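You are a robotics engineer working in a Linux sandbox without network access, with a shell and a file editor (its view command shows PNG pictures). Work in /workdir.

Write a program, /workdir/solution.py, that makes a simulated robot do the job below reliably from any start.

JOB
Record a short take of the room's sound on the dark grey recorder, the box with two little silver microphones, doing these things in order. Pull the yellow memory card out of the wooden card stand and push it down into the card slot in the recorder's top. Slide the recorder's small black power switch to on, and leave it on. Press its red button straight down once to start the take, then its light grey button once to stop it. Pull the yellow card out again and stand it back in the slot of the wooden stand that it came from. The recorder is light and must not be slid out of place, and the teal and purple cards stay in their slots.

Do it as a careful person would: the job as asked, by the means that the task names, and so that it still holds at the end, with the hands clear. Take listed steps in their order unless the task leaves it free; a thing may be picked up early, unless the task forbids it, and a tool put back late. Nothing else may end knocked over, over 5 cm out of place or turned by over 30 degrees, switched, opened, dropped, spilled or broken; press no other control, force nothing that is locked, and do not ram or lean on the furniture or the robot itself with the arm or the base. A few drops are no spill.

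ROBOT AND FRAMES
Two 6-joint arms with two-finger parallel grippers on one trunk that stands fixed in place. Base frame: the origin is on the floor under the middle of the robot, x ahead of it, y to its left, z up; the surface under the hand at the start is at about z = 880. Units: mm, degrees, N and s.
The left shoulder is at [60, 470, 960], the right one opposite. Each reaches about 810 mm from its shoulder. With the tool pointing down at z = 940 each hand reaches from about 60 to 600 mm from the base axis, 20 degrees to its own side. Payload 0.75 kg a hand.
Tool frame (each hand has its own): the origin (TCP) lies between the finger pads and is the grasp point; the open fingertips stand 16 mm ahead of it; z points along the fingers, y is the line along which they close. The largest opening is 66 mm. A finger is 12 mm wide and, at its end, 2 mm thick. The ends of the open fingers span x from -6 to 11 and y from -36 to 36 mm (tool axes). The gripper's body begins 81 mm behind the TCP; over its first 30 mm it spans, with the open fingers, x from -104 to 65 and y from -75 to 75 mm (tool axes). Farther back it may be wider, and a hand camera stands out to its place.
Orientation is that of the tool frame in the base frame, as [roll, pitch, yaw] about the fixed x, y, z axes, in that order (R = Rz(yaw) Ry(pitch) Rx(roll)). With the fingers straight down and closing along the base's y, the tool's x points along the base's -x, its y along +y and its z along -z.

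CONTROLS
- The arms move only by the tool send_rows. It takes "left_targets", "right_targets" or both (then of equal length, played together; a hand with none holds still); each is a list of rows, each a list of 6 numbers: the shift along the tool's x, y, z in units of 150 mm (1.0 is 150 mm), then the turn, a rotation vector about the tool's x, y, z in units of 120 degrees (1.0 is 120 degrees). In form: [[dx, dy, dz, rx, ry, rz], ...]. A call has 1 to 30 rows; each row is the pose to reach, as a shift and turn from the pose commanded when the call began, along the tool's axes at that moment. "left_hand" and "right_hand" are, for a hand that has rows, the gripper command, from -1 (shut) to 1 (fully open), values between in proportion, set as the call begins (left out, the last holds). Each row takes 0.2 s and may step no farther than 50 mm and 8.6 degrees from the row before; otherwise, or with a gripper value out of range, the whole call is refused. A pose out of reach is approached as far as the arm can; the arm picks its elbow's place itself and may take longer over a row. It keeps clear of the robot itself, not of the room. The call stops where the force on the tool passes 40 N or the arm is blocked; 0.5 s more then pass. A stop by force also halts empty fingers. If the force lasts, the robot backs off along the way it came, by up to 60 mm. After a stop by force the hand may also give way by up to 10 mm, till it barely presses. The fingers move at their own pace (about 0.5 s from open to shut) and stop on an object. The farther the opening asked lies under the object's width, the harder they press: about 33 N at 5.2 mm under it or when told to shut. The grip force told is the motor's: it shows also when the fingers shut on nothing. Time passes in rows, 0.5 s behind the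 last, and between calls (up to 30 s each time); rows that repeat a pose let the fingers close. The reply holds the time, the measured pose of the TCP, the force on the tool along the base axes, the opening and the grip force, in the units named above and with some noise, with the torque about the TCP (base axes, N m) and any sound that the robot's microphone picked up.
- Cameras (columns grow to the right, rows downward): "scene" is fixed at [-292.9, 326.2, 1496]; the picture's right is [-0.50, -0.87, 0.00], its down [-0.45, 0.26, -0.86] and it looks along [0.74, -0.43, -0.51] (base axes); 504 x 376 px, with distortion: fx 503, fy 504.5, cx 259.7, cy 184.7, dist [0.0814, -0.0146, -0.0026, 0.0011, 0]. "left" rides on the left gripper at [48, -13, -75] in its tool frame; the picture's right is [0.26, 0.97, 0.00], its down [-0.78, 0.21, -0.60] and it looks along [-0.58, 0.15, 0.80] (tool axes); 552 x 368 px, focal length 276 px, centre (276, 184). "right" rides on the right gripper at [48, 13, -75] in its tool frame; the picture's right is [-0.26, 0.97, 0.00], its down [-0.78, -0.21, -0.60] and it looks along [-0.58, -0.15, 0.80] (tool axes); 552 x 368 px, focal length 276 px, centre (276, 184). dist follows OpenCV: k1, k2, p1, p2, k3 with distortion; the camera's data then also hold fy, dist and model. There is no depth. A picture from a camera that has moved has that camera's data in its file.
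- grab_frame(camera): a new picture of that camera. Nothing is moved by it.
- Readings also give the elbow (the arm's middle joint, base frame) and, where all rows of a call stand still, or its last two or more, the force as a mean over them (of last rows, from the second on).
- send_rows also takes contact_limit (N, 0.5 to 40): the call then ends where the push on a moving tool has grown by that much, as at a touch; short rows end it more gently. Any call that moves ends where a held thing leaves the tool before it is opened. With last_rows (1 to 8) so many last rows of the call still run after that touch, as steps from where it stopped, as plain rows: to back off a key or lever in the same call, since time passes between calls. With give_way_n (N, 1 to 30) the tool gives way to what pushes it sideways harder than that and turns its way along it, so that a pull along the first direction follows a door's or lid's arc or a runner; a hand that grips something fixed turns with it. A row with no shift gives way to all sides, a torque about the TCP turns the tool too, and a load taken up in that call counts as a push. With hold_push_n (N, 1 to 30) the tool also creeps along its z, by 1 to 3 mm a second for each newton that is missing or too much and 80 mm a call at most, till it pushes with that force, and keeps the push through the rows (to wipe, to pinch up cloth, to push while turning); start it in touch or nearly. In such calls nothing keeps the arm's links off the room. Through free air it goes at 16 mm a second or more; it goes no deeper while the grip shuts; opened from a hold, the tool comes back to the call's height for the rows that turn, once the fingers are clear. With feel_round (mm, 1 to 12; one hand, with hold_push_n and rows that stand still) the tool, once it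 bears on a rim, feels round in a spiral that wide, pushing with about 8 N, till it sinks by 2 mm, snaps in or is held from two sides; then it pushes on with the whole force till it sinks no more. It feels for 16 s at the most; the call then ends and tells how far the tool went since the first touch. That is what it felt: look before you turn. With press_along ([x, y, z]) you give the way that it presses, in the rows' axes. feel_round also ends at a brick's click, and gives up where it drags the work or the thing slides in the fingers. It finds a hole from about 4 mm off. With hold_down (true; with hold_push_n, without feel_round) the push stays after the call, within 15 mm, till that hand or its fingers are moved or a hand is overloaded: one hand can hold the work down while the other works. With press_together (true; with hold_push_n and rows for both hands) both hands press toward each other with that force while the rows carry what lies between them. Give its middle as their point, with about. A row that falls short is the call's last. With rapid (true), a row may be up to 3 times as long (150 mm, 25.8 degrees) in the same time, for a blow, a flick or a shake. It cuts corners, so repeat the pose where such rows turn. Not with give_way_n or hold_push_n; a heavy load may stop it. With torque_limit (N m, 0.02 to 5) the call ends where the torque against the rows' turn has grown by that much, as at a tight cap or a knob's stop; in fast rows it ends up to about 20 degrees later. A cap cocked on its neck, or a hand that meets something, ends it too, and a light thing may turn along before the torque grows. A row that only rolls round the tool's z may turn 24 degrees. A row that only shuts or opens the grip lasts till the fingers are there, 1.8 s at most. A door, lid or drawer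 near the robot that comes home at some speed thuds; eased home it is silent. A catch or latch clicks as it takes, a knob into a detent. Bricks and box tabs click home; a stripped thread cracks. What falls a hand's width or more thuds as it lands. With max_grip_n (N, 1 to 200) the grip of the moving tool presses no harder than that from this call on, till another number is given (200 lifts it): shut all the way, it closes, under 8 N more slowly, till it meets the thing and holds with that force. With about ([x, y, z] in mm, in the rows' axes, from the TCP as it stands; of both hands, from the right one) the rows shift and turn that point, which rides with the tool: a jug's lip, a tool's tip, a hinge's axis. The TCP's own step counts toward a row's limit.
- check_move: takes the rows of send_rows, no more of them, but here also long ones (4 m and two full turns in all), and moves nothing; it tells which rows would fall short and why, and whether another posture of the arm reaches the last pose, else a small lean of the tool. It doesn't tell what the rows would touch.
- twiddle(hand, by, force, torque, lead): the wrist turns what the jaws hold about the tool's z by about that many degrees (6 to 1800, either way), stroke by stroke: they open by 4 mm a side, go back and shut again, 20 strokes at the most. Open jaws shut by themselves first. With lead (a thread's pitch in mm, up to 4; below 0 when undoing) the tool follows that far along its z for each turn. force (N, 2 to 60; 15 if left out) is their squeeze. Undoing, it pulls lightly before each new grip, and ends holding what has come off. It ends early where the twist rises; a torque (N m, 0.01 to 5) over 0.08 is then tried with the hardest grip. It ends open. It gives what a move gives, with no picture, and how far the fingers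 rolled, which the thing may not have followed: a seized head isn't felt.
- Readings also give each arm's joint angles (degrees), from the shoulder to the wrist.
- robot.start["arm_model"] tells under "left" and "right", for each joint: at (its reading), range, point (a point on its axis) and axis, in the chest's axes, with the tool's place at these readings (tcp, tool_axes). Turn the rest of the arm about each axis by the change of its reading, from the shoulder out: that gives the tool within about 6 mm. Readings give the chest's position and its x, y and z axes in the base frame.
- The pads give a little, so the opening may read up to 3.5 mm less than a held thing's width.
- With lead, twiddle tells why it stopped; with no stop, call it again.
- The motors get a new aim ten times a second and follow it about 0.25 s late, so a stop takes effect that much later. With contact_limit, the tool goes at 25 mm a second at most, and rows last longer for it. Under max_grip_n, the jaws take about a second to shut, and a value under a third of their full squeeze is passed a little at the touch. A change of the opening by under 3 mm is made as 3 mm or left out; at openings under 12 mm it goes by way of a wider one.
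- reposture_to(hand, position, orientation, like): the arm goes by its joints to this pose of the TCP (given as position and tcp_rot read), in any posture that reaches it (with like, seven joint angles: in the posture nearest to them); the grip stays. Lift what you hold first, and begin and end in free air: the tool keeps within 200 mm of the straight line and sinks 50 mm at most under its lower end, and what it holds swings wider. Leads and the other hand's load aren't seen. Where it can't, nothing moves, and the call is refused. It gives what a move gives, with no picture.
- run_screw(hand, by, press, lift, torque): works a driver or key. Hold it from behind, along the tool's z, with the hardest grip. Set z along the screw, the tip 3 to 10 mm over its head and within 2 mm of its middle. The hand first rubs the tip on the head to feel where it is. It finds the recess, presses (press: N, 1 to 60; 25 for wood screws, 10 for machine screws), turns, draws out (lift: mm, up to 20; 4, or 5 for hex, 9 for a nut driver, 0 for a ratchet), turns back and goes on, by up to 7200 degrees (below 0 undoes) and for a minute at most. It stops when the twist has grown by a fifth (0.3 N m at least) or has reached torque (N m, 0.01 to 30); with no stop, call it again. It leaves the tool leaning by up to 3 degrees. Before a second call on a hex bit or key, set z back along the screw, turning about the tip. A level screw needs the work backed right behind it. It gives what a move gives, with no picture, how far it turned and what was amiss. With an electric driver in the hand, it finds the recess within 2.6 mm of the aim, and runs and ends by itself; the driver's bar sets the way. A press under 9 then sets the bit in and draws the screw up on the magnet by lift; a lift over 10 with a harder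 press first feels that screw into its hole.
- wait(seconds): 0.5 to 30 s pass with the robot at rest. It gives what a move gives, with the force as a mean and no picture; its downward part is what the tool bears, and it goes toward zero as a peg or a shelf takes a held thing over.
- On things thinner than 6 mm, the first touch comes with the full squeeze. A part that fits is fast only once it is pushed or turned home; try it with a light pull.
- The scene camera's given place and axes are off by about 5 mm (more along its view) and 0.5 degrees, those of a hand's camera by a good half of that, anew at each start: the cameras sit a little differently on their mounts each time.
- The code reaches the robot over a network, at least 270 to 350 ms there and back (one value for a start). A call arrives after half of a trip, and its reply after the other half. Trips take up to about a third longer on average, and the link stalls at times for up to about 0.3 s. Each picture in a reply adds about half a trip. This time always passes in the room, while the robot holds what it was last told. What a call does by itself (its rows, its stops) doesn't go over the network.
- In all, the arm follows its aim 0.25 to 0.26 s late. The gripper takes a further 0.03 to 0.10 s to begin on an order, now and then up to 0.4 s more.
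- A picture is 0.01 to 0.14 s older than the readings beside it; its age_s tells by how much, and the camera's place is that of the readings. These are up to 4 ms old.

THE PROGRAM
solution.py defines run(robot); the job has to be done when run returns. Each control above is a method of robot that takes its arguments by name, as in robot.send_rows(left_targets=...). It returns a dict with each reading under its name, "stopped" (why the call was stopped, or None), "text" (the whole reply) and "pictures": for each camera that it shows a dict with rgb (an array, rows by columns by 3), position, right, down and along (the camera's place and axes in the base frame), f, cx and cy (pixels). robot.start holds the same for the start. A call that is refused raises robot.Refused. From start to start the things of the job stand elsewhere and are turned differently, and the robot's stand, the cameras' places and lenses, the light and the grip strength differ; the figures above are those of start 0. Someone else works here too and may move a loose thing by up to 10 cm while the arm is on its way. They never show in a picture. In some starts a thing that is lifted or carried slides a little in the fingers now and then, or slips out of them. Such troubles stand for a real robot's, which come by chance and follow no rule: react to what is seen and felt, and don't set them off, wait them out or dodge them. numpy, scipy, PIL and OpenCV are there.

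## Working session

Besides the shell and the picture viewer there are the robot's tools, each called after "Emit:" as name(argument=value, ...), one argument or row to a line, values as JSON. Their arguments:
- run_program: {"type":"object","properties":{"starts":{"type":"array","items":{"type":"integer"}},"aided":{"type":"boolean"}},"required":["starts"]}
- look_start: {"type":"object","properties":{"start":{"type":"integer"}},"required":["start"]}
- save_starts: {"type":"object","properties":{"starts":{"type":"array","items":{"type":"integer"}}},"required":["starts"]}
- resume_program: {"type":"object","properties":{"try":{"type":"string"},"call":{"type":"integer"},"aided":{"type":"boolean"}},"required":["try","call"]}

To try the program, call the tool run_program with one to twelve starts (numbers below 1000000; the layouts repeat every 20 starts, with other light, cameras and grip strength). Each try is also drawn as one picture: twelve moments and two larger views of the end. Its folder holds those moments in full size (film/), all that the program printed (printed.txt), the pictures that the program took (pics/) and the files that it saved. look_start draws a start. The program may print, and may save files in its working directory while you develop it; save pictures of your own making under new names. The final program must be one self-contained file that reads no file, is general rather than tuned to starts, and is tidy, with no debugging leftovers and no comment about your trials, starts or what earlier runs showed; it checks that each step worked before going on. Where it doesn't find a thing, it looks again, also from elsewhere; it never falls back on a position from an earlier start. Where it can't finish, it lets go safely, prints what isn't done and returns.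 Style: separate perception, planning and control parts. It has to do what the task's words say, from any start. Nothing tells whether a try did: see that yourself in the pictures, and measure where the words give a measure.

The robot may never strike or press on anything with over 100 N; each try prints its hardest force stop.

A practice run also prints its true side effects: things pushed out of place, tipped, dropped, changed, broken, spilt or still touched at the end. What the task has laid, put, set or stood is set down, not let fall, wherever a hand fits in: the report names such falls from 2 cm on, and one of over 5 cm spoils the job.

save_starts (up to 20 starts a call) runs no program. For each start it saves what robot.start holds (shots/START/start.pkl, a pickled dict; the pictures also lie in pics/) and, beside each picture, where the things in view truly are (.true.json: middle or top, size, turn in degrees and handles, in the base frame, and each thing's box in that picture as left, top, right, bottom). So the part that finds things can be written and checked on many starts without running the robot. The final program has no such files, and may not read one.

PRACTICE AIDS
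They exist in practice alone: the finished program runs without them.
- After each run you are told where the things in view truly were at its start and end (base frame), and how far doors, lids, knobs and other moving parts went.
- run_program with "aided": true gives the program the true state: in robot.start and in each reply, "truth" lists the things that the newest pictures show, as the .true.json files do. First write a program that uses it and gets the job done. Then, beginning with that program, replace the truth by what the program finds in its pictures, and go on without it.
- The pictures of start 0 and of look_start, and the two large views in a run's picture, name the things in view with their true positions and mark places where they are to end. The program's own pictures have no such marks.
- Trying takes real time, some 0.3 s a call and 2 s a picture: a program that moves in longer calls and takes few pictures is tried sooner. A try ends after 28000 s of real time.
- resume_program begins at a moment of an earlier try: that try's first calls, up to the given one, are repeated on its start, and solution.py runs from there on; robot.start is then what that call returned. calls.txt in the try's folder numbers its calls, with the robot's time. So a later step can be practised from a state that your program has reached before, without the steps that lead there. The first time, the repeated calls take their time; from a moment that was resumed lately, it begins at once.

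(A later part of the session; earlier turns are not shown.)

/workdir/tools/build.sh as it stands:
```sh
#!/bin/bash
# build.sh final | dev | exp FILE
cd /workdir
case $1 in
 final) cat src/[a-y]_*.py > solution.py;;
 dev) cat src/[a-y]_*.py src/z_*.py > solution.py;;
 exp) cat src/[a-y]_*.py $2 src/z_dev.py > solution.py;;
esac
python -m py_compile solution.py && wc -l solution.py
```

Emit:
run_program(
  starts=[1000,1002,1004,1007,1011,1015,1017,1018,1019,1009],
)

```text
start 1000: the program ran to its end; ended at 318 s after 271 calls; force stops 0; side effects: none; picture: runs/030_start1000/film.png
truly, at the start (base frame, mm): memory card middle [424.0, 95.0, 902.0], turned -90.0 degrees; recorder's card slot top [469.0, 175.0, 906.0], turned -90.0 degrees; recorder power switch middle [410.0, 170.0, 923.0], slid to 0.0 (shut 0.0, open 12.0); recorder's red button middle [416.0, 285.0, 920.0], slid to -0.0 (shut 0.0, open 2.0); recorder's grey button middle [416.0, 240.0, 920.0], slid to -0.0 (shut 0.0, open 2.0); card stand's left slot top [424.0, 95.0, 886.0], turned -90.0 degrees; aux channel fader middle [315.0, -458.0, 939.0], slid to -0.0 (shut 0.0, open 56.0); effects channel fader middle [317.0, -489.0, 939.0], slid to -0.0 (shut 0.0, open 56.0); computer channel fader middle [314.0, -427.0, 939.0], slid to -0.0 (shut 0.0, open 56.0); keys channel fader middle [313.0, -396.0, 939.0], slid to -0.0 (shut 0.0, open 56.0); main fader middle [319.0, -550.0, 939.0], slid to -0.0 (shut 0.0, open 56.0); aux pan knob middle [408.0, -454.0, 951.0], turned to 135.0 degrees (shut 0.0, open 270.0); effects pan knob middle [410.0, -485.0, 951.0], turned to 135.0 degrees (shut 0.0, open 270.0); guitar channel fader middle [311.0, -365.0, 939.0], slid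 to -0.0 (shut 0.0, open 56.0); computer pan knob middle [407.0, -423.0, 951.0], turned to 135.0 degrees (shut 0.0, open 270.0); keys pan knob middle [406.0, -392.0, 951.0], turned to 135.0 degrees (shut 0.0, open 270.0)
truly, at the end (base frame, mm): memory card middle [425.0, 94.0, 902.0], turned -90.0 degrees; recorder's card slot top [469.0, 175.0, 906.0], turned -90.0 degrees; recorder power switch middle [422.0, 170.0, 923.0], slid to 12.0 (shut 0.0, open 12.0); recorder's red button middle [416.0, 285.0, 920.0], slid to -0.0 (shut 0.0, open 2.0); recorder's grey button middle [416.0, 240.0, 920.0], slid to -0.0 (shut 0.0, open 2.0); card stand's left slot top [424.0, 95.0, 886.0], turned -90.0 degrees; aux channel fader middle [315.0, -458.0, 939.0], slid to -0.0 (shut 0.0, open 56.0); effects channel fader middle [317.0, -489.0, 939.0], slid to -0.0 (shut 0.0, open 56.0); computer channel fader middle [314.0, -427.0, 939.0], slid to -0.0 (shut 0.0, open 56.0); keys channel fader middle [313.0, -396.0, 939.0], slid to -0.0 (shut 0.0, open 56.0); main fader middle [319.0, -550.0, 939.0], slid to -0.0 (shut 0.0, open 56.0); aux pan knob middle [408.0, -454.0, 951.0], turned to 135.0 degrees (shut 0.0, open 270.0); effects pan knob middle [410.0, -485.0, 951.0], turned to 135.0 degrees (shut 0.0, open 270.0); guitar channel fader middle [311.0, -365.0, 939.0], slid to -0.0 (shut 0.0, open 56.0); computer pan knob middle [407.0, -423.0, 951.0], turned to 135.0 degrees (shut 0.0, open 270.0); keys pan knob middle [406.0, -392.0, 951.0], turned to 135.0 degrees (shut 0.0, open 270.0)
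truly, parts that move: recorder power switch slides from 0 (shut) to 12 (open) mm: 0 at the start, 0 to 12 on the way, 12 at the end; recorder's red button slides from 0 (shut) to 2 (open) mm: -0 at the start, -0 to 2 on the way, -0 at the end; recorder's grey button slides from 0 (shut) to 2 (open) mm: -0 at the start, -0 to 2 on the way, -0 at the end; aux channel fader slides from 0 (shut) to 56 (open) mm: -0 at the start, -0 to -0 on the way, -0 at the end; effects channel fader slides from 0 (shut) to 56 (open) mm: -0 at the start, -0 to -0 on the way, -0 at the end; computer channel fader slides from 0 (shut) to 56 (open) mm: -0 at the start, -0 to -0 on the way, -0 at the end; keys channel fader slides from 0 (shut) to 56 (open) mm: -0 at the start, -0 to -0 on the way, -0 at the end; main fader slides from 0 (shut) to 56 (open) mm: -0 at the start, -0 to -0 on the way, -0 at the end
Trying again: the card doesn't slip into the recorder's slot.
The take is recorded and the yellow card is back in the stand.

start 1002: the program ran to its end; ended at 279 s after 221 calls; force stops 0; side effects: none; picture: runs/030_start1002/film.png
truly, at the start (base frame, mm): memory card middle [276.0, 45.0, 902.0], turned -90.0 degrees; recorder's card slot top [321.0, 125.0, 906.0], turned -90.0 degrees; recorder power switch middle [262.0, 120.0, 923.0], slid to 0.0 (shut 0.0, open 12.0); recorder's red button middle [268.0, 235.0, 920.0], slid to -0.0 (shut 0.0, open 2.0); recorder's grey button middle [268.0, 190.0, 920.0], slid to -0.0 (shut 0.0, open 2.0); card stand's left slot top [276.0, 45.0, 886.0], turned -90.0 degrees; lid middle [380.0, -744.0, 1058.0], turned -68.0 degrees; guitar lead middle [520.0, -459.0, 1152.0]; phones knob middle [416.0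, -596.0, 960.0], turned to 60.0 degrees (shut 0.0, open 270.0); effects send knob middle [390.0, -534.0, 957.0], turned to 135.0 degrees (shut 0.0, open 270.0); effects bass knob middle [421.0, -532.0, 961.0], turned to 135.0 degrees (shut 0.0, open 270.0); phantom power switch middle [454.0, -566.0, 964.0], slid to -0.0 (shut 0.0, open 12.0); mixer power switch middle [456.0, -598.0, 964.0], slid to -0.0 (shut 0.0, open 12.0); effects treble knob middle [452.0, -531.0, 966.0], turned to 135.0 degrees (shut 0.0, open 270.0); effects pan knob middle [360.0, -535.0, 951.0], turned to 135.0 degrees (shut 0.0, open 270.0); headphones middle [390.0, 520.0, 917.0], turned -70.0 degrees
truly, at the end (base frame, mm): memory card middle [275.0, 45.0, 902.0], turned -89.0 degrees; recorder's card slot top [322.0, 125.0, 906.0], turned -90.0 degrees; recorder power switch middle [275.0, 119.0, 923.0], slid to 11.8 (shut 0.0, open 12.0); recorder's red button middle [269.0, 234.0, 920.0], slid to -0.0 (shut 0.0, open 2.0); recorder's grey button middle [269.0, 189.0, 920.0], slid to -0.0 (shut 0.0, open 2.0); card stand's left slot top [275.0, 45.0, 886.0], turned -90.0 degrees; lid middle [380.0, -744.0, 1058.0], turned -68.0 degrees; guitar lead middle [520.0, -459.0, 1152.0]; phones knob middle [416.0, -596.0, 960.0], turned to 60.0 degrees (shut 0.0, open 270.0); effects send knob middle [390.0, -534.0, 957.0], turned to 135.0 degrees (shut 0.0, open 270.0); effects bass knob middle [421.0, -532.0, 961.0], turned to 135.0 degrees (shut 0.0, open 270.0); phantom power switch middle [454.0, -566.0, 964.0], slid to -0.0 (shut 0.0, open 12.0); mixer power switch middle [456.0, -598.0, 964.0], slid to -0.0 (shut 0.0, open 12.0); effects treble knob middle [452.0, -531.0, 966.0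], turned to 135.0 degrees (shut 0.0, open 270.0); headphones middle [390.0, 520.0, 917.0], turned -70.0 degrees; effects pan knob middle [360.0, -535.0, 951.0], turned to 135.0 degrees (shut 0.0, open 270.0)
truly, parts that move: recorder power switch slides from 0 (shut) to 12 (open) mm: 0 at the start, 0 to 12 on the way, 11.8 at the end; recorder's red button slides from 0 (shut) to 2 (open) mm: -0 at the start, -0 to 2 on the way, -0 at the end; recorder's grey button slides from 0 (shut) to 2 (open) mm: -0 at the start, -0 to 2 on the way, -0 at the end; phones knob turns from 0 (shut) to 270 (open) degrees: 60 at the start, 60 to 60 on the way, 60 at the end; effects send knob turns from 0 (shut) to 270 (open) degrees: 135 at the start, 135 to 135 on the way, 135 at the end; effects bass knob turns from 0 (shut) to 270 (open) degrees: 135 at the start, 135 to 135 on the way, 135 at the end; phantom power switch slides from 0 (shut) to 12 (open) mm: -0 at the start, -0 to -0 on the way, -0 at the end; mixer power switch slides from 0 (shut) to 12 (open) mm: -0 at the start, -0 to -0 on the way, -0 at the end
The take is recorded and the yellow card is back in the stand.

start 1004: the program ran to its end; ended at 443 s after 365 calls; force stops 0; side effects: none; picture: runs/030_start1004/film.png
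truly, at the start (base frame, mm): memory card middle [476.0, 45.0, 902.0], turned -90.0 degrees; recorder's card slot top [521.0, 125.0, 906.0], turned -90.0 degrees; recorder power switch middle [462.0, 120.0, 923.0], slid to 0.0 (shut 0.0, open 12.0); recorder's red button middle [468.0, 235.0, 920.0], slid to -0.0 (shut 0.0, open 2.0); recorder's grey button middle [468.0, 190.0, 920.0], slid to -0.0 (shut 0.0, open 2.0); card stand's left slot top [476.0, 45.0, 886.0], turned -90.0 degrees; effects channel fader middle [367.0, -539.0, 939.0], slid to -0.0 (shut 0.0, open 56.0); aux channel fader middle [365.0, -508.0, 939.0], slid to -0.0 (shut 0.0, open 56.0); main fader middle [369.0, -600.0, 939.0], slid to -0.0 (shut 0.0, open 56.0); computer channel fader middle [364.0, -477.0, 939.0], slid to -0.0 (shut 0.0, open 56.0); keys channel fader middle [363.0, -446.0, 939.0], slid to -0.0 (shut 0.0, open 56.0); guitar channel fader middle [361.0, -415.0, 939.0], slid to -0.0 (shut 0.0, open 56.0); effects pan knob middle [460.0, -535.0, 951.0], turned to 135.0 degrees (shut 0.0, open 270.0); desk recorder middle [520.0, 180.0, 899.0], turned -90.0 degrees; aux pan knob middle [458.0, -504.0, 951.0], turned to 135.0 degrees (shut 0.0, open 270.0); computer pan knob middle [457.0, -473.0, 951.0], turned to 135.0 degrees (shut 0.0, open 270.0)
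truly, at the end (base frame, mm): memory card middle [476.0, 46.0, 902.0], turned -89.0 degrees; recorder's card slot top [521.0, 125.0, 906.0], turned -90.0 degrees; recorder power switch middle [474.0, 120.0, 923.0], slid to 11.9 (shut 0.0, open 12.0); recorder's red button middle [468.0, 235.0, 920.0], slid to -0.0 (shut 0.0, open 2.0); recorder's grey button middle [468.0, 190.0, 920.0], slid to -0.0 (shut 0.0, open 2.0); card stand's left slot top [476.0, 45.0, 886.0], turned -90.0 degrees; effects channel fader middle [367.0, -539.0, 939.0], slid to -0.0 (shut 0.0, open 56.0); aux channel fader middle [365.0, -508.0, 939.0], slid to -0.0 (shut 0.0, open 56.0); main fader middle [369.0, -600.0, 939.0], slid to -0.0 (shut 0.0, open 56.0); computer channel fader middle [364.0, -477.0, 939.0], slid to -0.0 (shut 0.0, open 56.0); keys channel fader middle [363.0, -446.0, 939.0], slid to -0.0 (shut 0.0, open 56.0); guitar channel fader middle [361.0, -415.0, 939.0], slid to -0.0 (shut 0.0, open 56.0); effects pan knob middle [460.0, -535.0, 951.0], turned to 135.0 degrees (shut 0.0, open 270.0); desk recorder middle [520.0, 180.0, 899.0], turned -90.0 degrees; aux pan knob middle [458.0, -504.0, 951.0], turned to 135.0 degrees (shut 0.0, open 270.0); computer pan knob middle [457.0, -473.0, 951.0], turned to 135.0 degrees (shut 0.0, open 270.0)
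truly, parts that move: recorder power switch slides from 0 (shut) to 12 (open) mm: 0 at the start, 0 to 11.9 on the way, 11.9 at the end; recorder's red button slides from 0 (shut) to 2 (open) mm: -0 at the start, -0 to 2 on the way, -0 at the end; recorder's grey button slides from 0 (shut) to 2 (open) mm: -0 at the start, -0 to 2 on the way, -0 at the end; effects channel fader slides from 0 (shut) to 56 (open) mm: -0 at the start, -0 to -0 on the way, -0 at the end; aux channel fader slides from 0 (shut) to 56 (open) mm: -0 at the start, -0 to -0 on the way, -0 at the end; main fader slides from 0 (shut) to 56 (open) mm: -0 at the start, -0 to -0 on the way, -0 at the end; computer channel fader slides from 0 (shut) to 56 (open) mm: -0 at the start, -0 to -0 on the way, -0 at the end; keys channel fader slides from 0 (shut) to 56 (open) mm: -0 at the start, -0 to -0 on the way, -0 at the end
Trying again: the card doesn't slip into the card stand's slot.
The take is recorded and the yellow card is back in the stand.

start 1007: the program ran to its end; ended at 368 s after 282 calls; force stops 0; side effects: none; picture: runs/030_start1007/film.png
truly, at the start (base frame, mm): recorder's card slot top [588.0, 125.0, 906.0], turned -90.0 degrees; recorder's red button middle [535.0, 235.0, 920.0], slid to -0.0 (shut 0.0, open 2.0); recorder's grey button middle [535.0, 190.0, 920.0], slid to -0.0 (shut 0.0, open 2.0); card stand's left slot top [543.0, 45.0, 886.0], turned -90.0 degrees; effects channel fader middle [367.0, -539.0, 939.0], slid to -0.0 (shut 0.0, open 56.0); aux channel fader middle [365.0, -508.0, 939.0], slid to -0.0 (shut 0.0, open 56.0); main fader middle [369.0, -600.0, 939.0], slid to -0.0 (shut 0.0, open 56.0); computer channel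 fader middle [364.0, -477.0, 939.0], slid to -0.0 (shut 0.0, open 56.0); keys channel fader middle [363.0, -446.0, 939.0], slid to -0.0 (shut 0.0, open 56.0); guitar channel fader middle [361.0, -415.0, 939.0], slid to -0.0 (shut 0.0, open 56.0); effects pan knob middle [460.0, -535.0, 951.0], turned to 135.0 degrees (shut 0.0, open 270.0); aux pan knob middle [458.0, -504.0, 951.0], turned to 135.0 degrees (shut 0.0, open 270.0); computer pan knob middle [457.0, -473.0, 951.0], turned to 135.0 degrees (shut 0.0, open 270.0); microphone channel fader middle [360.0, -384.0, 939.0], slid to -0.0 (shut 0.0, open 56.0); effects send knob middle [490.0, -534.0, 957.0], turned to 135.0 degrees (shut 0.0, open 270.0); aux send knob middle [489.0, -503.0, 957.0], turned to 135.0 degrees (shut 0.0, open 270.0)
truly, at the end (base frame, mm): memory card middle [543.0, 45.0, 902.0], turned -90.0 degrees; recorder's card slot top [589.0, 126.0, 906.0], turned -89.0 degrees; recorder power switch middle [543.0, 120.0, 923.0], slid to 12.0 (shut 0.0, open 12.0); recorder's red button middle [535.0, 235.0, 920.0], slid to -0.0 (shut 0.0, open 2.0); recorder's grey button middle [536.0, 190.0, 920.0], slid to -0.0 (shut 0.0, open 2.0); card stand's left slot top [543.0, 45.0, 886.0], turned -90.0 degrees; effects channel fader middle [367.0, -539.0, 939.0], slid to -0.0 (shut 0.0, open 56.0); aux channel fader middle [365.0, -508.0, 939.0], slid to -0.0 (shut 0.0, open 56.0); main fader middle [369.0, -600.0, 939.0], slid to -0.0 (shut 0.0, open 56.0); computer channel fader middle [364.0, -477.0, 939.0], slid to -0.0 (shut 0.0, open 56.0); keys channel fader middle [363.0, -446.0, 939.0], slid to -0.0 (shut 0.0, open 56.0); guitar channel fader middle [361.0, -415.0, 939.0], slid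 to -0.0 (shut 0.0, open 56.0); effects pan knob middle [460.0, -535.0, 951.0], turned to 135.0 degrees (shut 0.0, open 270.0); aux pan knob middle [458.0, -504.0, 951.0], turned to 135.0 degrees (shut 0.0, open 270.0); computer pan knob middle [457.0, -473.0, 951.0], turned to 135.0 degrees (shut 0.0, open 270.0); microphone channel fader middle [360.0, -384.0, 939.0], slid to -0.0 (shut 0.0, open 56.0)
truly, parts that move: recorder's red button slides from 0 (shut) to 2 (open) mm: -0 at the start, -0 to 2 on the way, -0 at the end; recorder's grey button slides from 0 (shut) to 2 (open) mm: -0 at the start, -0 to 1.5 on the way, -0 at the end; effects channel fader slides from 0 (shut) to 56 (open) mm: -0 at the start, -0 to -0 on the way, -0 at the end; aux channel fader slides from 0 (shut) to 56 (open) mm: -0 at the start, -0 to -0 on the way, -0 at the end; main fader slides from 0 (shut) to 56 (open) mm: -0 at the start, -0 to -0 on the way, -0 at the end; computer channel fader slides from 0 (shut) to 56 (open) mm: -0 at the start, -0 to -0 on the way, -0 at the end; keys channel fader slides from 0 (shut) to 56 (open) mm: -0 at the start, -0 to -0 on the way, -0 at the end; guitar channel fader slides from 0 (shut) to 56 (open) mm: -0 at the start, -0 to -0 on the way, -0 at the end
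Trying again: the card doesn't slip into the recorder's slot.
The take is recorded and the yellow card is back in the stand.

start 1011: the program ran to its end; ended at 417 s after 343 calls; force stops 0; side effects: none; picture: runs/030_start1011/film.png
truly, at the start (base frame, mm): memory card middle [500.0, 45.0, 902.0], turned -90.0 degrees; recorder's card slot top [545.0, 125.0, 906.0], turned -90.0 degrees; recorder power switch middle [486.0, 120.0, 923.0], slid to 0.0 (shut 0.0, open 12.0); recorder's red button middle [492.0, 235.0, 920.0], slid to -0.0 (shut 0.0, open 2.0); recorder's grey button middle [492.0, 190.0, 920.0], slid to -0.0 (shut 0.0, open 2.0); card stand's left slot top [500.0, 45.0, 886.0], turned -90.0 degrees; lid middle [380.0, -744.0, 1058.0], turned -68.0 degrees; guitar lead middle [520.0, -459.0, 1152.0]; phones knob middle [416.0, -596.0, 960.0], turned to 60.0 degrees (shut 0.0, open 270.0); effects send knob middle [390.0, -534.0, 957.0], turned to 135.0 degrees (shut 0.0, open 270.0); effects bass knob middle [421.0, -532.0, 961.0], turned to 135.0 degrees (shut 0.0, open 270.0); mixer power switch middle [456.0, -598.0, 964.0], slid to -0.0 (shut 0.0, open 12.0); phantom power switch middle [454.0, -566.0, 964.0], slid to -0.0 (shut 0.0, open 12.0); effects treble knob middle [452.0, -531.0, 966.0], turned to 135.0 degrees (shut 0.0, open 270.0); effects pan knob middle [360.0, -535.0, 951.0], turned to 135.0 degrees (shut 0.0, open 270.0); aux send knob middle [389.0, -503.0, 957.0], turned to 135.0 degrees (shut 0.0, open 270.0)
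truly, at the end (base frame, mm): memory card middle [497.0, 46.0, 902.0], turned -89.0 degrees; recorder's card slot top [547.0, 125.0, 906.0], turned -90.0 degrees; recorder power switch middle [499.0, 120.0, 923.0], slid to 11.3 (shut 0.0, open 12.0); recorder's red button middle [493.0, 235.0, 920.0], slid to -0.0 (shut 0.0, open 2.0); recorder's grey button middle [493.0, 190.0, 920.0], slid to -0.0 (shut 0.0, open 2.0); card stand's left slot top [498.0, 46.0, 886.0], turned -89.0 degrees; lid middle [380.0, -744.0, 1058.0], turned -68.0 degrees; guitar lead middle [520.0, -459.0, 1152.0]; phones knob middle [416.0, -596.0, 960.0], turned to 60.0 degrees (shut 0.0, open 270.0); effects send knob middle [390.0, -534.0, 957.0], turned to 135.0 degrees (shut 0.0, open 270.0); effects bass knob middle [421.0, -532.0, 961.0], turned to 135.0 degrees (shut 0.0, open 270.0); mixer power switch middle [456.0, -598.0, 964.0], slid to -0.0 (shut 0.0, open 12.0); phantom power switch middle [454.0, -566.0, 964.0], slid to -0.0 (shut 0.0, open 12.0); effects treble knob middle [452.0, -531.0, 966.0], turned to 135.0 degrees (shut 0.0, open 270.0); effects pan knob middle [360.0, -535.0, 951.0], turned to 135.0 degrees (shut 0.0, open 270.0); aux send knob middle [389.0, -503.0, 957.0], turned to 135.0 degrees (shut 0.0, open 270.0)
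truly, parts that move: recorder power switch slides from 0 (shut) to 12 (open) mm: 0 at the start, 0 to 12 on the way, 11.3 at the end; recorder's red button slides from 0 (shut) to 2 (open) mm: -0 at the start, -0 to 2 on the way, -0 at the end; recorder's grey button slides from 0 (shut) to 2 (open) mm: -0 at the start, -0 to 2 on the way, -0 at the end; phones knob turns from 0 (shut) to 270 (open) degrees: 60 at the start, 60 to 60 on the way, 60 at the end; effects send knob turns from 0 (shut) to 270 (open) degrees: 135 at the start, 135 to 135 on the way, 135 at the end; effects bass knob turns from 0 (shut) to 270 (open) degrees: 135 at the start, 135 to 135 on the way, 135 at the end; mixer power switch slides from 0 (shut) to 12 (open) mm: -0 at the start, -0 to -0 on the way, -0 at the end; phantom power switch slides from 0 (shut) to 12 (open) mm: -0 at the start, -0 to -0 on the way, -0 at the end
Trying again: the fingers didn't get round the card.
Trying again: the fingers didn't get round the card.
The take is recorded and the yellow card is back in the stand.

start 1015: the program ran to its end; ended at 265 s after 229 calls; force stops 0; side effects: none; picture: runs/030_start1015/film.png
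truly, at the start (base frame, mm): memory card middle [487.0, 95.0, 902.0], turned -90.0 degrees; recorder's card slot top [532.0, 175.0, 906.0], turned -90.0 degrees; recorder power switch middle [473.0, 170.0, 923.0], slid to 0.0 (shut 0.0, open 12.0); recorder's red button middle [479.0, 285.0, 920.0], slid to -0.0 (shut 0.0, open 2.0); recorder's grey button middle [479.0, 240.0, 920.0], slid to -0.0 (shut 0.0, open 2.0); card stand's left slot top [487.0, 95.0, 886.0], turned -90.0 degrees; aux channel fader middle [265.0, -458.0, 939.0], slid to -0.0 (shut 0.0, open 56.0); effects channel fader middle [267.0, -489.0, 939.0], slid to -0.0 (shut 0.0, open 56.0); aux pan knob middle [358.0, -454.0, 951.0], turned to 135.0 degrees (shut 0.0, open 270.0); effects pan knob middle [360.0, -485.0, 951.0], turned to 135.0 degrees (shut 0.0, open 270.0); computer channel fader middle [264.0, -427.0, 939.0], slid to -0.0 (shut 0.0, open 56.0); computer pan knob middle [357.0, -423.0, 951.0], turned to 135.0 degrees (shut 0.0, open 270.0); aux send knob middle [389.0, -453.0, 957.0], turned to 135.0 degrees (shut 0.0, open 270.0); effects send knob middle [390.0, -484.0, 957.0], turned to 135.0 degrees (shut 0.0, open 270.0); keys channel fader middle [263.0, -396.0, 939.0], slid to -0.0 (shut 0.0, open 56.0); computer send knob middle [387.0, -422.0, 957.0], turned to 135.0 degrees (shut 0.0, open 270.0)
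truly, at the end (base frame, mm): memory card middle [487.0, 94.0, 902.0], turned -90.0 degrees; recorder's card slot top [533.0, 175.0, 906.0], turned -90.0 degrees; recorder power switch middle [485.0, 170.0, 923.0], slid to 11.9 (shut 0.0, open 12.0); recorder's red button middle [479.0, 285.0, 920.0], slid to -0.0 (shut 0.0, open 2.0); recorder's grey button middle [479.0, 240.0, 920.0], slid to -0.0 (shut 0.0, open 2.0); card stand's left slot top [486.0, 95.0, 886.0], turned -90.0 degrees; aux channel fader middle [265.0, -458.0, 939.0], slid to -0.0 (shut 0.0, open 56.0); effects channel fader middle [267.0, -489.0, 939.0], slid to -0.0 (shut 0.0, open 56.0); aux pan knob middle [358.0, -454.0, 951.0], turned to 135.0 degrees (shut 0.0, open 270.0); effects pan knob middle [360.0, -485.0, 951.0], turned to 135.0 degrees (shut 0.0, open 270.0); computer channel fader middle [264.0, -427.0, 939.0], slid to -0.0 (shut 0.0, open 56.0); computer pan knob middle [357.0, -423.0, 951.0], turned to 135.0 degrees (shut 0.0, open 270.0); aux send knob middle [389.0, -453.0, 957.0], turned to 135.0 degrees (shut 0.0, open 270.0); effects send knob middle [390.0, -484.0, 957.0], turned to 135.0 degrees (shut 0.0, open 270.0); keys channel fader middle [263.0, -396.0, 939.0], slid to -0.0 (shut 0.0, open 56.0); computer send knob middle [387.0, -422.0, 957.0], turned to 135.0 degrees (shut 0.0, open 270.0)
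truly, parts that move: recorder power switch slides from 0 (shut) to 12 (open) mm: 0 at the start, 0 to 11.9 on the way, 11.9 at the end; recorder's red button slides from 0 (shut) to 2 (open) mm: -0 at the start, -0 to 2 on the way, -0 at the end; recorder's grey button slides from 0 (shut) to 2 (open) mm: -0 at the start, -0 to 2 on the way, -0 at the end; aux channel fader slides from 0 (shut) to 56 (open) mm: -0 at the start, -0 to -0 on the way, -0 at the end; effects channel fader slides from 0 (shut) to 56 (open) mm: -0 at the start, -0 to -0 on the way, -0 at the end; aux pan knob turns from 0 (shut) to 270 (open) degrees: 135 at the start, 135 to 135 on the way, 135 at the end; effects pan knob turns from 0 (shut) to 270 (open) degrees: 135 at the start, 135 to 135 on the way, 135 at the end; computer channel fader slides from 0 (shut) to 56 (open) mm: -0 at the start, -0 to -0 on the way, -0 at the end
The take is recorded and the yellow card is back in the stand.

start 1017: the program ran to its end; ended at 268 s after 210 calls; force stops 0; side effects: none; picture: runs/030_start1017/film.png
truly, at the start (base frame, mm): memory card middle [526.0, 45.0, 902.0], turned -90.0 degrees; recorder's card slot top [571.0, 125.0, 906.0], turned -90.0 degrees; recorder power switch middle [512.0, 120.0, 923.0], slid to 0.0 (shut 0.0, open 12.0); recorder's red button middle [518.0, 235.0, 920.0], slid to -0.0 (shut 0.0, open 2.0); recorder's grey button middle [518.0, 190.0, 920.0], slid to -0.0 (shut 0.0, open 2.0); card stand's left slot top [526.0, 45.0, 886.0], turned -90.0 degrees; lid middle [430.0, -744.0, 1058.0], turned -68.0 degrees; effects pan knob middle [410.0, -535.0, 951.0], turned to 135.0 degrees (shut 0.0, open 270.0); phones knob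 middle [466.0, -596.0, 960.0], turned to 60.0 degrees (shut 0.0, open 270.0); effects send knob middle [440.0, -534.0, 957.0], turned to 135.0 degrees (shut 0.0, open 270.0); effects bass knob middle [471.0, -532.0, 961.0], turned to 135.0 degrees (shut 0.0, open 270.0); aux pan knob middle [408.0, -504.0, 951.0], turned to 135.0 degrees (shut 0.0, open 270.0); aux send knob middle [439.0, -503.0, 957.0], turned to 135.0 degrees (shut 0.0, open 270.0); mixer power switch middle [506.0, -598.0, 964.0], slid to -0.0 (shut 0.0, open 12.0); phantom power switch middle [504.0, -566.0, 964.0], slid to -0.0 (shut 0.0, open 12.0); guitar lead middle [570.0, -459.0, 1152.0]
truly, at the end (base frame, mm): memory card middle [526.0, 44.0, 902.0], turned -88.0 degrees; recorder's card slot top [569.0, 125.0, 906.0], turned -90.0 degrees; recorder power switch middle [522.0, 120.0, 923.0], slid to 12.0 (shut 0.0, open 12.0); recorder's red button middle [517.0, 235.0, 920.0], slid to -0.0 (shut 0.0, open 2.0); recorder's grey button middle [517.0, 190.0, 920.0], slid to -0.0 (shut 0.0, open 2.0); card stand's left slot top [526.0, 45.0, 886.0], turned -90.0 degrees; lid middle [430.0, -744.0, 1058.0], turned -68.0 degrees; effects pan knob middle [410.0, -535.0, 951.0], turned to 135.0 degrees (shut 0.0, open 270.0); phones knob middle [466.0, -596.0, 960.0], turned to 60.0 degrees (shut 0.0, open 270.0); effects send knob middle [440.0, -534.0, 957.0], turned to 135.0 degrees (shut 0.0, open 270.0); effects bass knob middle [471.0, -532.0, 961.0], turned to 135.0 degrees (shut 0.0, open 270.0); aux pan knob middle [408.0, -504.0, 951.0], turned to 135.0 degrees (shut 0.0, open 270.0); aux send knob middle [439.0, -503.0, 957.0], turned to 135.0 degrees (shut 0.0, open 270.0);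 mixer power switch middle [506.0, -598.0, 964.0], slid to -0.0 (shut 0.0, open 12.0); phantom power switch middle [504.0, -566.0, 964.0], slid to -0.0 (shut 0.0, open 12.0); guitar lead middle [570.0, -459.0, 1152.0]
truly, parts that move: recorder power switch slides from 0 (shut) to 12 (open) mm: 0 at the start, 0 to 12 on the way, 12 at the end; recorder's red button slides from 0 (shut) to 2 (open) mm: -0 at the start, -0 to 2 on the way, -0 at the end; recorder's grey button slides from 0 (shut) to 2 (open) mm: -0 at the start, -0 to 2 on the way, -0 at the end; effects pan knob turns from 0 (shut) to 270 (open) degrees: 135 at the start, 135 to 135 on the way, 135 at the end; phones knob turns from 0 (shut) to 270 (open) degrees: 60 at the start, 60 to 60 on the way, 60 at the end; effects send knob turns from 0 (shut) to 270 (open) degrees: 135 at the start, 135 to 135 on the way, 135 at the end; effects bass knob turns from 0 (shut) to 270 (open) degrees: 135 at the start, 135 to 135 on the way, 135 at the end; aux pan knob turns from 0 (shut) to 270 (open) degrees: 135 at the start, 135 to 135 on the way, 135 at the end
The take is recorded and the yellow card is back in the stand.

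start 1018: the program ran to its end; ended at 426 s after 346 calls; force stops 0; side effects: none; picture: runs/030_start1018/film.png
truly, at the start (base frame, mm): memory card middle [488.0, 95.0, 902.0], turned -90.0 degrees; recorder's card slot top [533.0, 175.0, 906.0], turned -90.0 degrees; recorder power switch middle [474.0, 170.0, 923.0], slid to 0.0 (shut 0.0, open 12.0); recorder's red button middle [480.0, 285.0, 920.0], slid to -0.0 (shut 0.0, open 2.0); recorder's grey button middle [480.0, 240.0, 920.0], slid to -0.0 (shut 0.0, open 2.0); card stand's left slot top [488.0, 95.0, 886.0], turned -90.0 degrees; aux channel fader middle [265.0, -458.0, 939.0], slid to -0.0 (shut 0.0, open 56.0); aux pan knob middle [358.0, -454.0, 951.0], turned to 135.0 degrees (shut 0.0, open 270.0); effects channel fader middle [267.0, -489.0, 939.0], slid to -0.0 (shut 0.0, open 56.0); effects pan knob middle [360.0, -485.0, 951.0], turned to 135.0 degrees (shut 0.0, open 270.0); computer channel fader middle [264.0, -427.0, 939.0], slid to -0.0 (shut 0.0, open 56.0); computer pan knob middle [357.0, -423.0, 951.0], turned to 135.0 degrees (shut 0.0, open 270.0); aux send knob middle [389.0, -453.0, 957.0], turned to 135.0 degrees (shut 0.0, open 270.0); effects send knob middle [390.0, -484.0, 957.0], turned to 135.0 degrees (shut 0.0, open 270.0); keys channel fader middle [263.0, -396.0, 939.0], slid to -0.0 (shut 0.0, open 56.0); computer send knob middle [387.0, -422.0, 957.0], turned to 135.0 degrees (shut 0.0, open 270.0)
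truly, at the end (base frame, mm): memory card middle [487.0, 95.0, 902.0], turned -89.0 degrees; recorder's card slot top [534.0, 174.0, 906.0], turned -90.0 degrees; recorder power switch middle [487.0, 169.0, 923.0], slid to 12.0 (shut 0.0, open 12.0); recorder's red button middle [481.0, 284.0, 920.0], slid to -0.0 (shut 0.0, open 2.0); recorder's grey button middle [481.0, 239.0, 920.0], slid to -0.0 (shut 0.0, open 2.0); card stand's left slot top [488.0, 95.0, 886.0], turned -90.0 degrees; aux channel fader middle [265.0, -458.0, 939.0], slid to -0.0 (shut 0.0, open 56.0); aux pan knob middle [358.0, -454.0, 951.0], turned to 135.0 degrees (shut 0.0, open 270.0); effects channel fader middle [267.0, -489.0, 939.0], slid to -0.0 (shut 0.0, open 56.0); effects pan knob middle [360.0, -485.0, 951.0], turned to 135.0 degrees (shut 0.0, open 270.0); computer channel fader middle [264.0, -427.0, 939.0], slid to -0.0 (shut 0.0, open 56.0); computer pan knob middle [357.0, -423.0, 951.0], turned to 135.0 degrees (shut 0.0, open 270.0); aux send knob middle [389.0, -453.0, 957.0], turned to 135.0 degrees (shut 0.0, open 270.0); effects send knob middle [390.0, -484.0, 957.0], turned to 135.0 degrees (shut 0.0, open 270.0); keys channel fader middle [263.0, -396.0, 939.0], slid to -0.0 (shut 0.0, open 56.0); computer send knob middle [387.0, -422.0, 957.0], turned to 135.0 degrees (shut 0.0, open 270.0)
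truly, parts that move: recorder power switch slides from 0 (shut) to 12 (open) mm: 0 at the start, 0 to 12 on the way, 12 at the end; recorder's red button slides from 0 (shut) to 2 (open) mm: -0 at the start, -0 to 2 on the way, -0 at the end; recorder's grey button slides from 0 (shut) to 2 (open) mm: -0 at the start, -0 to 2 on the way, -0 at the end; aux channel fader slides from 0 (shut) to 56 (open) mm: -0 at the start, -0 to -0 on the way, -0 at the end; aux pan knob turns from 0 (shut) to 270 (open) degrees: 135 at the start, 135 to 135 on the way, 135 at the end; effects channel fader slides from 0 (shut) to 56 (open) mm: -0 at the start, -0 to -0 on the way, -0 at the end; effects pan knob turns from 0 (shut) to 270 (open) degrees: 135 at the start, 135 to 135 on the way, 135 at the end; computer channel fader slides from 0 (shut) to 56 (open) mm: -0 at the start, -0 to -0 on the way, -0 at the end
Trying again: the card doesn't slip into the recorder's slot.
The take is recorded and the yellow card is back in the stand.

start 1019: the program ran to its end; ended at 306 s after 256 calls; force stops 0; side effects: none; picture: runs/030_start1019/film.png
truly, at the start (base frame, mm): memory card middle [281.0, 45.0, 902.0], turned -90.0 degrees; recorder's card slot top [326.0, 125.0, 906.0], turned -90.0 degrees; recorder's red button middle [273.0, 235.0, 920.0], slid to -0.0 (shut 0.0, open 2.0); recorder's grey button middle [273.0, 190.0, 920.0], slid to -0.0 (shut 0.0, open 2.0); card stand's left slot top [281.0, 45.0, 886.0], turned -90.0 degrees; lid middle [380.0, -744.0, 1058.0], turned -68.0 degrees; guitar lead middle [520.0, -459.0, 1152.0]; phones knob middle [416.0, -596.0, 960.0], turned to 60.0 degrees (shut 0.0, open 270.0);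 effects send knob middle [390.0, -534.0, 957.0], turned to 135.0 degrees (shut 0.0, open 270.0); effects bass knob middle [421.0, -532.0, 961.0], turned to 135.0 degrees (shut 0.0, open 270.0); phantom power switch middle [454.0, -566.0, 964.0], slid to -0.0 (shut 0.0, open 12.0); mixer power switch middle [456.0, -598.0, 964.0], slid to -0.0 (shut 0.0, open 12.0); effects treble knob middle [452.0, -531.0, 966.0], turned to 135.0 degrees (shut 0.0, open 270.0); effects pan knob middle [360.0, -535.0, 951.0], turned to 135.0 degrees (shut 0.0, open 270.0); aux send knob middle [389.0, -503.0, 957.0], turned to 135.0 degrees (shut 0.0, open 270.0); aux bass knob middle [419.0, -501.0, 961.0], turned to 135.0 degrees (shut 0.0, open 270.0)
truly, at the end (base frame, mm): memory card middle [280.0, 44.0, 902.0], turned -89.0 degrees; recorder's card slot top [327.0, 125.0, 906.0], turned -90.0 degrees; recorder power switch middle [280.0, 120.0, 923.0], slid to 11.9 (shut 0.0, open 12.0); recorder's red button middle [273.0, 235.0, 920.0], slid to -0.0 (shut 0.0, open 2.0); recorder's grey button middle [274.0, 190.0, 920.0], slid to -0.0 (shut 0.0, open 2.0); card stand's left slot top [280.0, 45.0, 886.0], turned -89.0 degrees; lid middle [380.0, -744.0, 1058.0], turned -68.0 degrees; guitar lead middle [520.0, -459.0, 1152.0]; phones knob middle [416.0, -596.0, 960.0], turned to 60.0 degrees (shut 0.0, open 270.0); effects send knob middle [390.0, -534.0, 957.0], turned to 135.0 degrees (shut 0.0, open 270.0); effects bass knob middle [421.0, -532.0, 961.0], turned to 135.0 degrees (shut 0.0, open 270.0); phantom power switch middle [454.0, -566.0, 964.0], slid to -0.0 (shut 0.0, open 12.0); mixer power switch middle [456.0, -598.0, 964.0], slid to -0.0 (shut 0.0, open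 12.0); effects treble knob middle [452.0, -531.0, 966.0], turned to 135.0 degrees (shut 0.0, open 270.0); effects pan knob middle [360.0, -535.0, 951.0], turned to 135.0 degrees (shut 0.0, open 270.0); aux send knob middle [389.0, -503.0, 957.0], turned to 135.0 degrees (shut 0.0, open 270.0)
truly, parts that move: recorder's red button slides from 0 (shut) to 2 (open) mm: -0 at the start, -0 to 2 on the way, -0 at the end; recorder's grey button slides from 0 (shut) to 2 (open) mm: -0 at the start, -0 to 2 on the way, -0 at the end; phones knob turns from 0 (shut) to 270 (open) degrees: 60 at the start, 60 to 60 on the way, 60 at the end; effects send knob turns from 0 (shut) to 270 (open) degrees: 135 at the start, 135 to 135 on the way, 135 at the end; effects bass knob turns from 0 (shut) to 270 (open) degrees: 135 at the start, 135 to 135 on the way, 135 at the end; phantom power switch slides from 0 (shut) to 12 (open) mm: -0 at the start, -0 to -0 on the way, -0 at the end; mixer power switch slides from 0 (shut) to 12 (open) mm: -0 at the start, -0 to -0 on the way, -0 at the end; effects treble knob turns from 0 (shut) to 270 (open) degrees: 135 at the start, 135 to 135 on the way, 135 at the end
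The take is recorded and the yellow card is back in the stand.

start 1009: the program ran to its end; ended at 277 s after 232 calls; force stops 0; side effects: none; picture: runs/030_start1009/film.png
truly, at the start (base frame, mm): memory card middle [370.0, 115.0, 902.0], turned -90.0 degrees; recorder's card slot top [415.0, 195.0, 906.0], turned -90.0 degrees; recorder's red button middle [362.0, 305.0, 920.0], slid to -0.0 (shut 0.0, open 2.0); recorder's grey button middle [362.0, 260.0, 920.0], slid to -0.0 (shut 0.0, open 2.0); card stand's left slot top [370.0, 115.0, 886.0], turned -90.0 degrees; lid middle [430.0, -744.0, 1058.0], turned -68.0 degrees; effects pan knob middle [410.0, -535.0, 951.0], turned to 135.0 degrees (shut 0.0, open 270.0); phones knob middle [466.0, -596.0, 960.0], turned to 60.0 degrees (shut 0.0, open 270.0); effects send knob middle [440.0, -534.0, 957.0], turned to 135.0 degrees (shut 0.0, open 270.0); effects bass knob middle [471.0, -532.0, 961.0], turned to 135.0 degrees (shut 0.0, open 270.0); aux pan knob middle [408.0, -504.0, 951.0], turned to 135.0 degrees (shut 0.0, open 270.0); aux send knob middle [439.0, -503.0, 957.0], turned to 135.0 degrees (shut 0.0, open 270.0); main fader middle [319.0, -600.0, 939.0], slid to -0.0 (shut 0.0, open 56.0); guitar lead middle [570.0, -459.0, 1152.0]; phantom power switch middle [504.0, -566.0, 964.0], slid to -0.0 (shut 0.0, open 12.0); mixer power switch middle [506.0, -598.0, 964.0], slid to -0.0 (shut 0.0, open 12.0)
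truly, at the end (base frame, mm): memory card middle [370.0, 113.0, 902.0], turned -90.0 degrees; recorder's card slot top [415.0, 195.0, 906.0], turned -90.0 degrees; recorder power switch middle [368.0, 190.0, 923.0], slid to 11.9 (shut 0.0, open 12.0); recorder's red button middle [362.0, 305.0, 920.0], slid to -0.0 (shut 0.0, open 2.0); recorder's grey button middle [362.0, 260.0, 920.0], slid to -0.0 (shut 0.0, open 2.0); card stand's left slot top [370.0, 113.0, 886.0], turned -90.0 degrees; lid middle [430.0, -744.0, 1058.0], turned -68.0 degrees; effects pan knob middle [410.0, -535.0, 951.0], turned to 135.0 degrees (shut 0.0, open 270.0); phones knob middle [466.0, -596.0, 960.0], turned to 60.0 degrees (shut 0.0, open 270.0); effects send knob middle [440.0, -534.0, 957.0], turned to 135.0 degrees (shut 0.0, open 270.0); effects bass knob middle [471.0, -532.0, 961.0], turned to 135.0 degrees (shut 0.0, open 270.0); aux pan knob middle [408.0, -504.0, 951.0], turned to 135.0 degrees (shut 0.0, open 270.0); aux send knob middle [439.0, -503.0, 957.0], turned to 135.0 degrees (shut 0.0, open 270.0); main fader middle [319.0, -600.0, 939.0], slid to -0.0 (shut 0.0, open 56.0); guitar lead middle [570.0, -459.0, 1152.0]; phantom power switch middle [504.0, -566.0, 964.0], slid to -0.0 (shut 0.0, open 12.0)
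truly, parts that move: recorder's red button slides from 0 (shut) to 2 (open) mm: -0 at the start, -0 to 2 on the way, -0 at the end; recorder's grey button slides from 0 (shut) to 2 (open) mm: -0 at the start, -0 to 2 on the way, -0 at the end; effects pan knob turns from 0 (shut) to 270 (open) degrees: 135 at the start, 135 to 135 on the way, 135 at the end; phones knob turns from 0 (shut) to 270 (open) degrees: 60 at the start, 60 to 60 on the way, 60 at the end; effects send knob turns from 0 (shut) to 270 (open) degrees: 135 at the start, 135 to 135 on the way, 135 at the end; effects bass knob turns from 0 (shut) to 270 (open) degrees: 135 at the start, 135 to 135 on the way, 135 at the end; aux pan knob turns from 0 (shut) to 270 (open) degrees: 135 at the start, 135 to 135 on the way, 135 at the end; aux send knob turns from 0 (shut) to 270 (open) degrees: 135 at the start, 135 to 135 on the way, 135 at the end
The take is recorded and the yellow card is back in the stand.
```

View /workdir/runs/030_start1011/film.png

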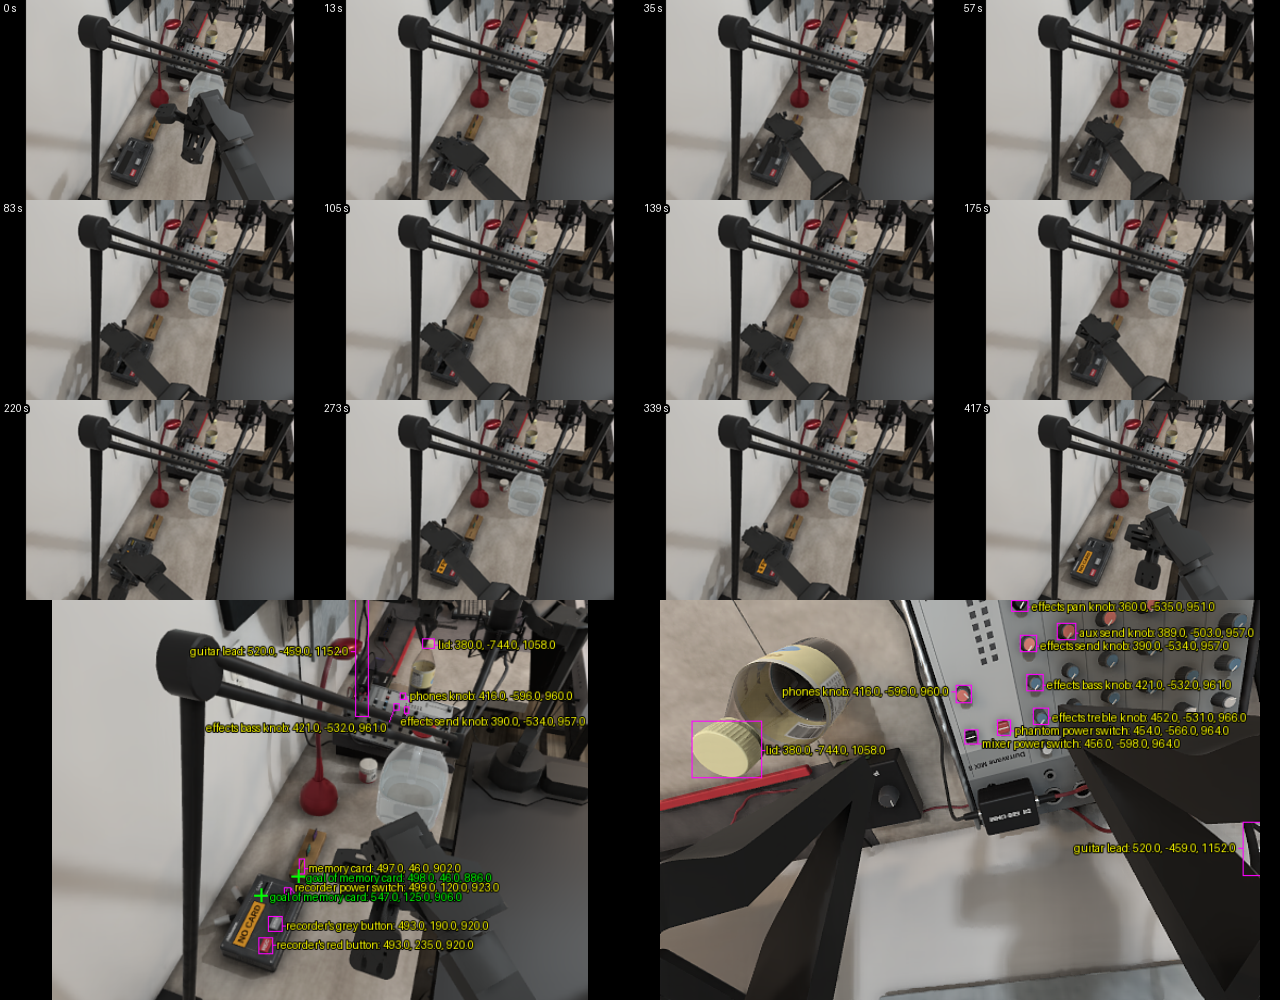

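```bash
cd /workdir; ls runs/030_start1011 runs/030_start1011/pics | head -30; head -12 runs/030_start1011/calls.txt | cut -c1-200; grep -c . runs/030_start1011/calls.txt; grep -i click runs/030_*/calls.txt | head
```

```text
runs/030_start1011:
calls.txt
film
film.png
pics
printed.txt
solution.py

runs/030_start1011/pics:
000_left.json
000_left.png
000_right.json
000_right.png
000_scene.json
000_scene.png
001_scene.json
001_scene.png
002_left.json
002_left.png
005_scene.json
005_scene.png
006_left.json
006_left.png
009_left.json
009_left.png
011_left.json
011_left.png
014_left.json
014_left.png
016_left.json
1 0.4 s grab_frame
2 1.0 s grab_frame
3 6.3 s send_rows
4 6.7 s grab_frame
5 7.2 s grab_frame
6 13.2 s send_rows
7 13.5 s grab_frame
8 15.4 s send_rows
9 15.8 s grab_frame
10 19.1 s send_rows
11 19.4 s grab_frame
12 20.9 s send_rows
343
```

```bash
cd /workdir
tools/build.sh dev; cat tools/entry.py; cat tools/calls.py
```

```text
1266 solution.py
# entry.py RUNGLOB... : estimated foot offset when crossing the slot's mouth
exec(open('tools/dv.py').read())
for g in sys.argv[1:]:
  for d in sorted(glob.glob('runs/'+g+'*')):
    if not glob.glob(d+'/log.pkl'): continue
    s,c,n=pickle.load(open(d+'/log.pkl','rb'));out=[]
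    looks=[x for x in n if x[1]=='look'];L=[x for x in n if x[1]=='t' and x[2]=='lower']
    for a,b in zip(L,L[1:]):
        lk=[x for x in looks if x[0]<=b[0]][-1]
        if lk[9] is None or lk[0]>a[0] or not(-2<a[3][2]<3.5) or b[3][2]>2.5 or b[0]-a[0]>14: continue
        K=Tracker(s);K.state=lk[2];th=STAND if lk[6] else RECORDER;slot=STAND_SLOTS[0] if lk[6] else RECORDER_SLOT
        P=np.array([apply(np.linalg.inv(K.pose(th))@K.true_pose(tool_reading(c[i-1][2])),lk[9][:3,3])-slot for i in range(a[0],b[0]+1)])
        k=np.argmax(P[:,2]<0.6) if (P[:,2]<0.6).any() else len(P)-1
        out.append('%s %s %s>%s'%(th.name[0],'ok ' if P[-1,2]<-2 else 'MISS',P[max(k-1,0)].round(1).tolist(),P[k].round(1).tolist()))
    print(d[5:],' | '.join(out))
# calls.py RUN lo-hi
exec(open('tools/dv.py').read())
s,c,n=loadrun(sys.argv[1])
for rng in sys.argv[2:]:
  lo,hi=map(int,rng.split('-'))
  for i in range(lo,hi+1):
    nm,k,r=c[i-1][:3]
    if nm!='send_rows': print(i,nm);continue
    T={t['name']:t for t in r.get('truth',[])}
    def g(n,key): return T[n].get(key) if n in T else None
    st=[round(T[n].get('value',T[n].get('slid',np.nan)),1) if n in T else None for n in ('recorder power switch',"recorder's red button","recorder's grey button")]
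    print(i,r['clock'],len(k['left_targets']),'tip',apply(tool_reading(r),FINGERTIP),'open',r['left_opening'],r['left_gripper_force'],'F',r['left_wrist_force'],r.get('heard'),st)
```

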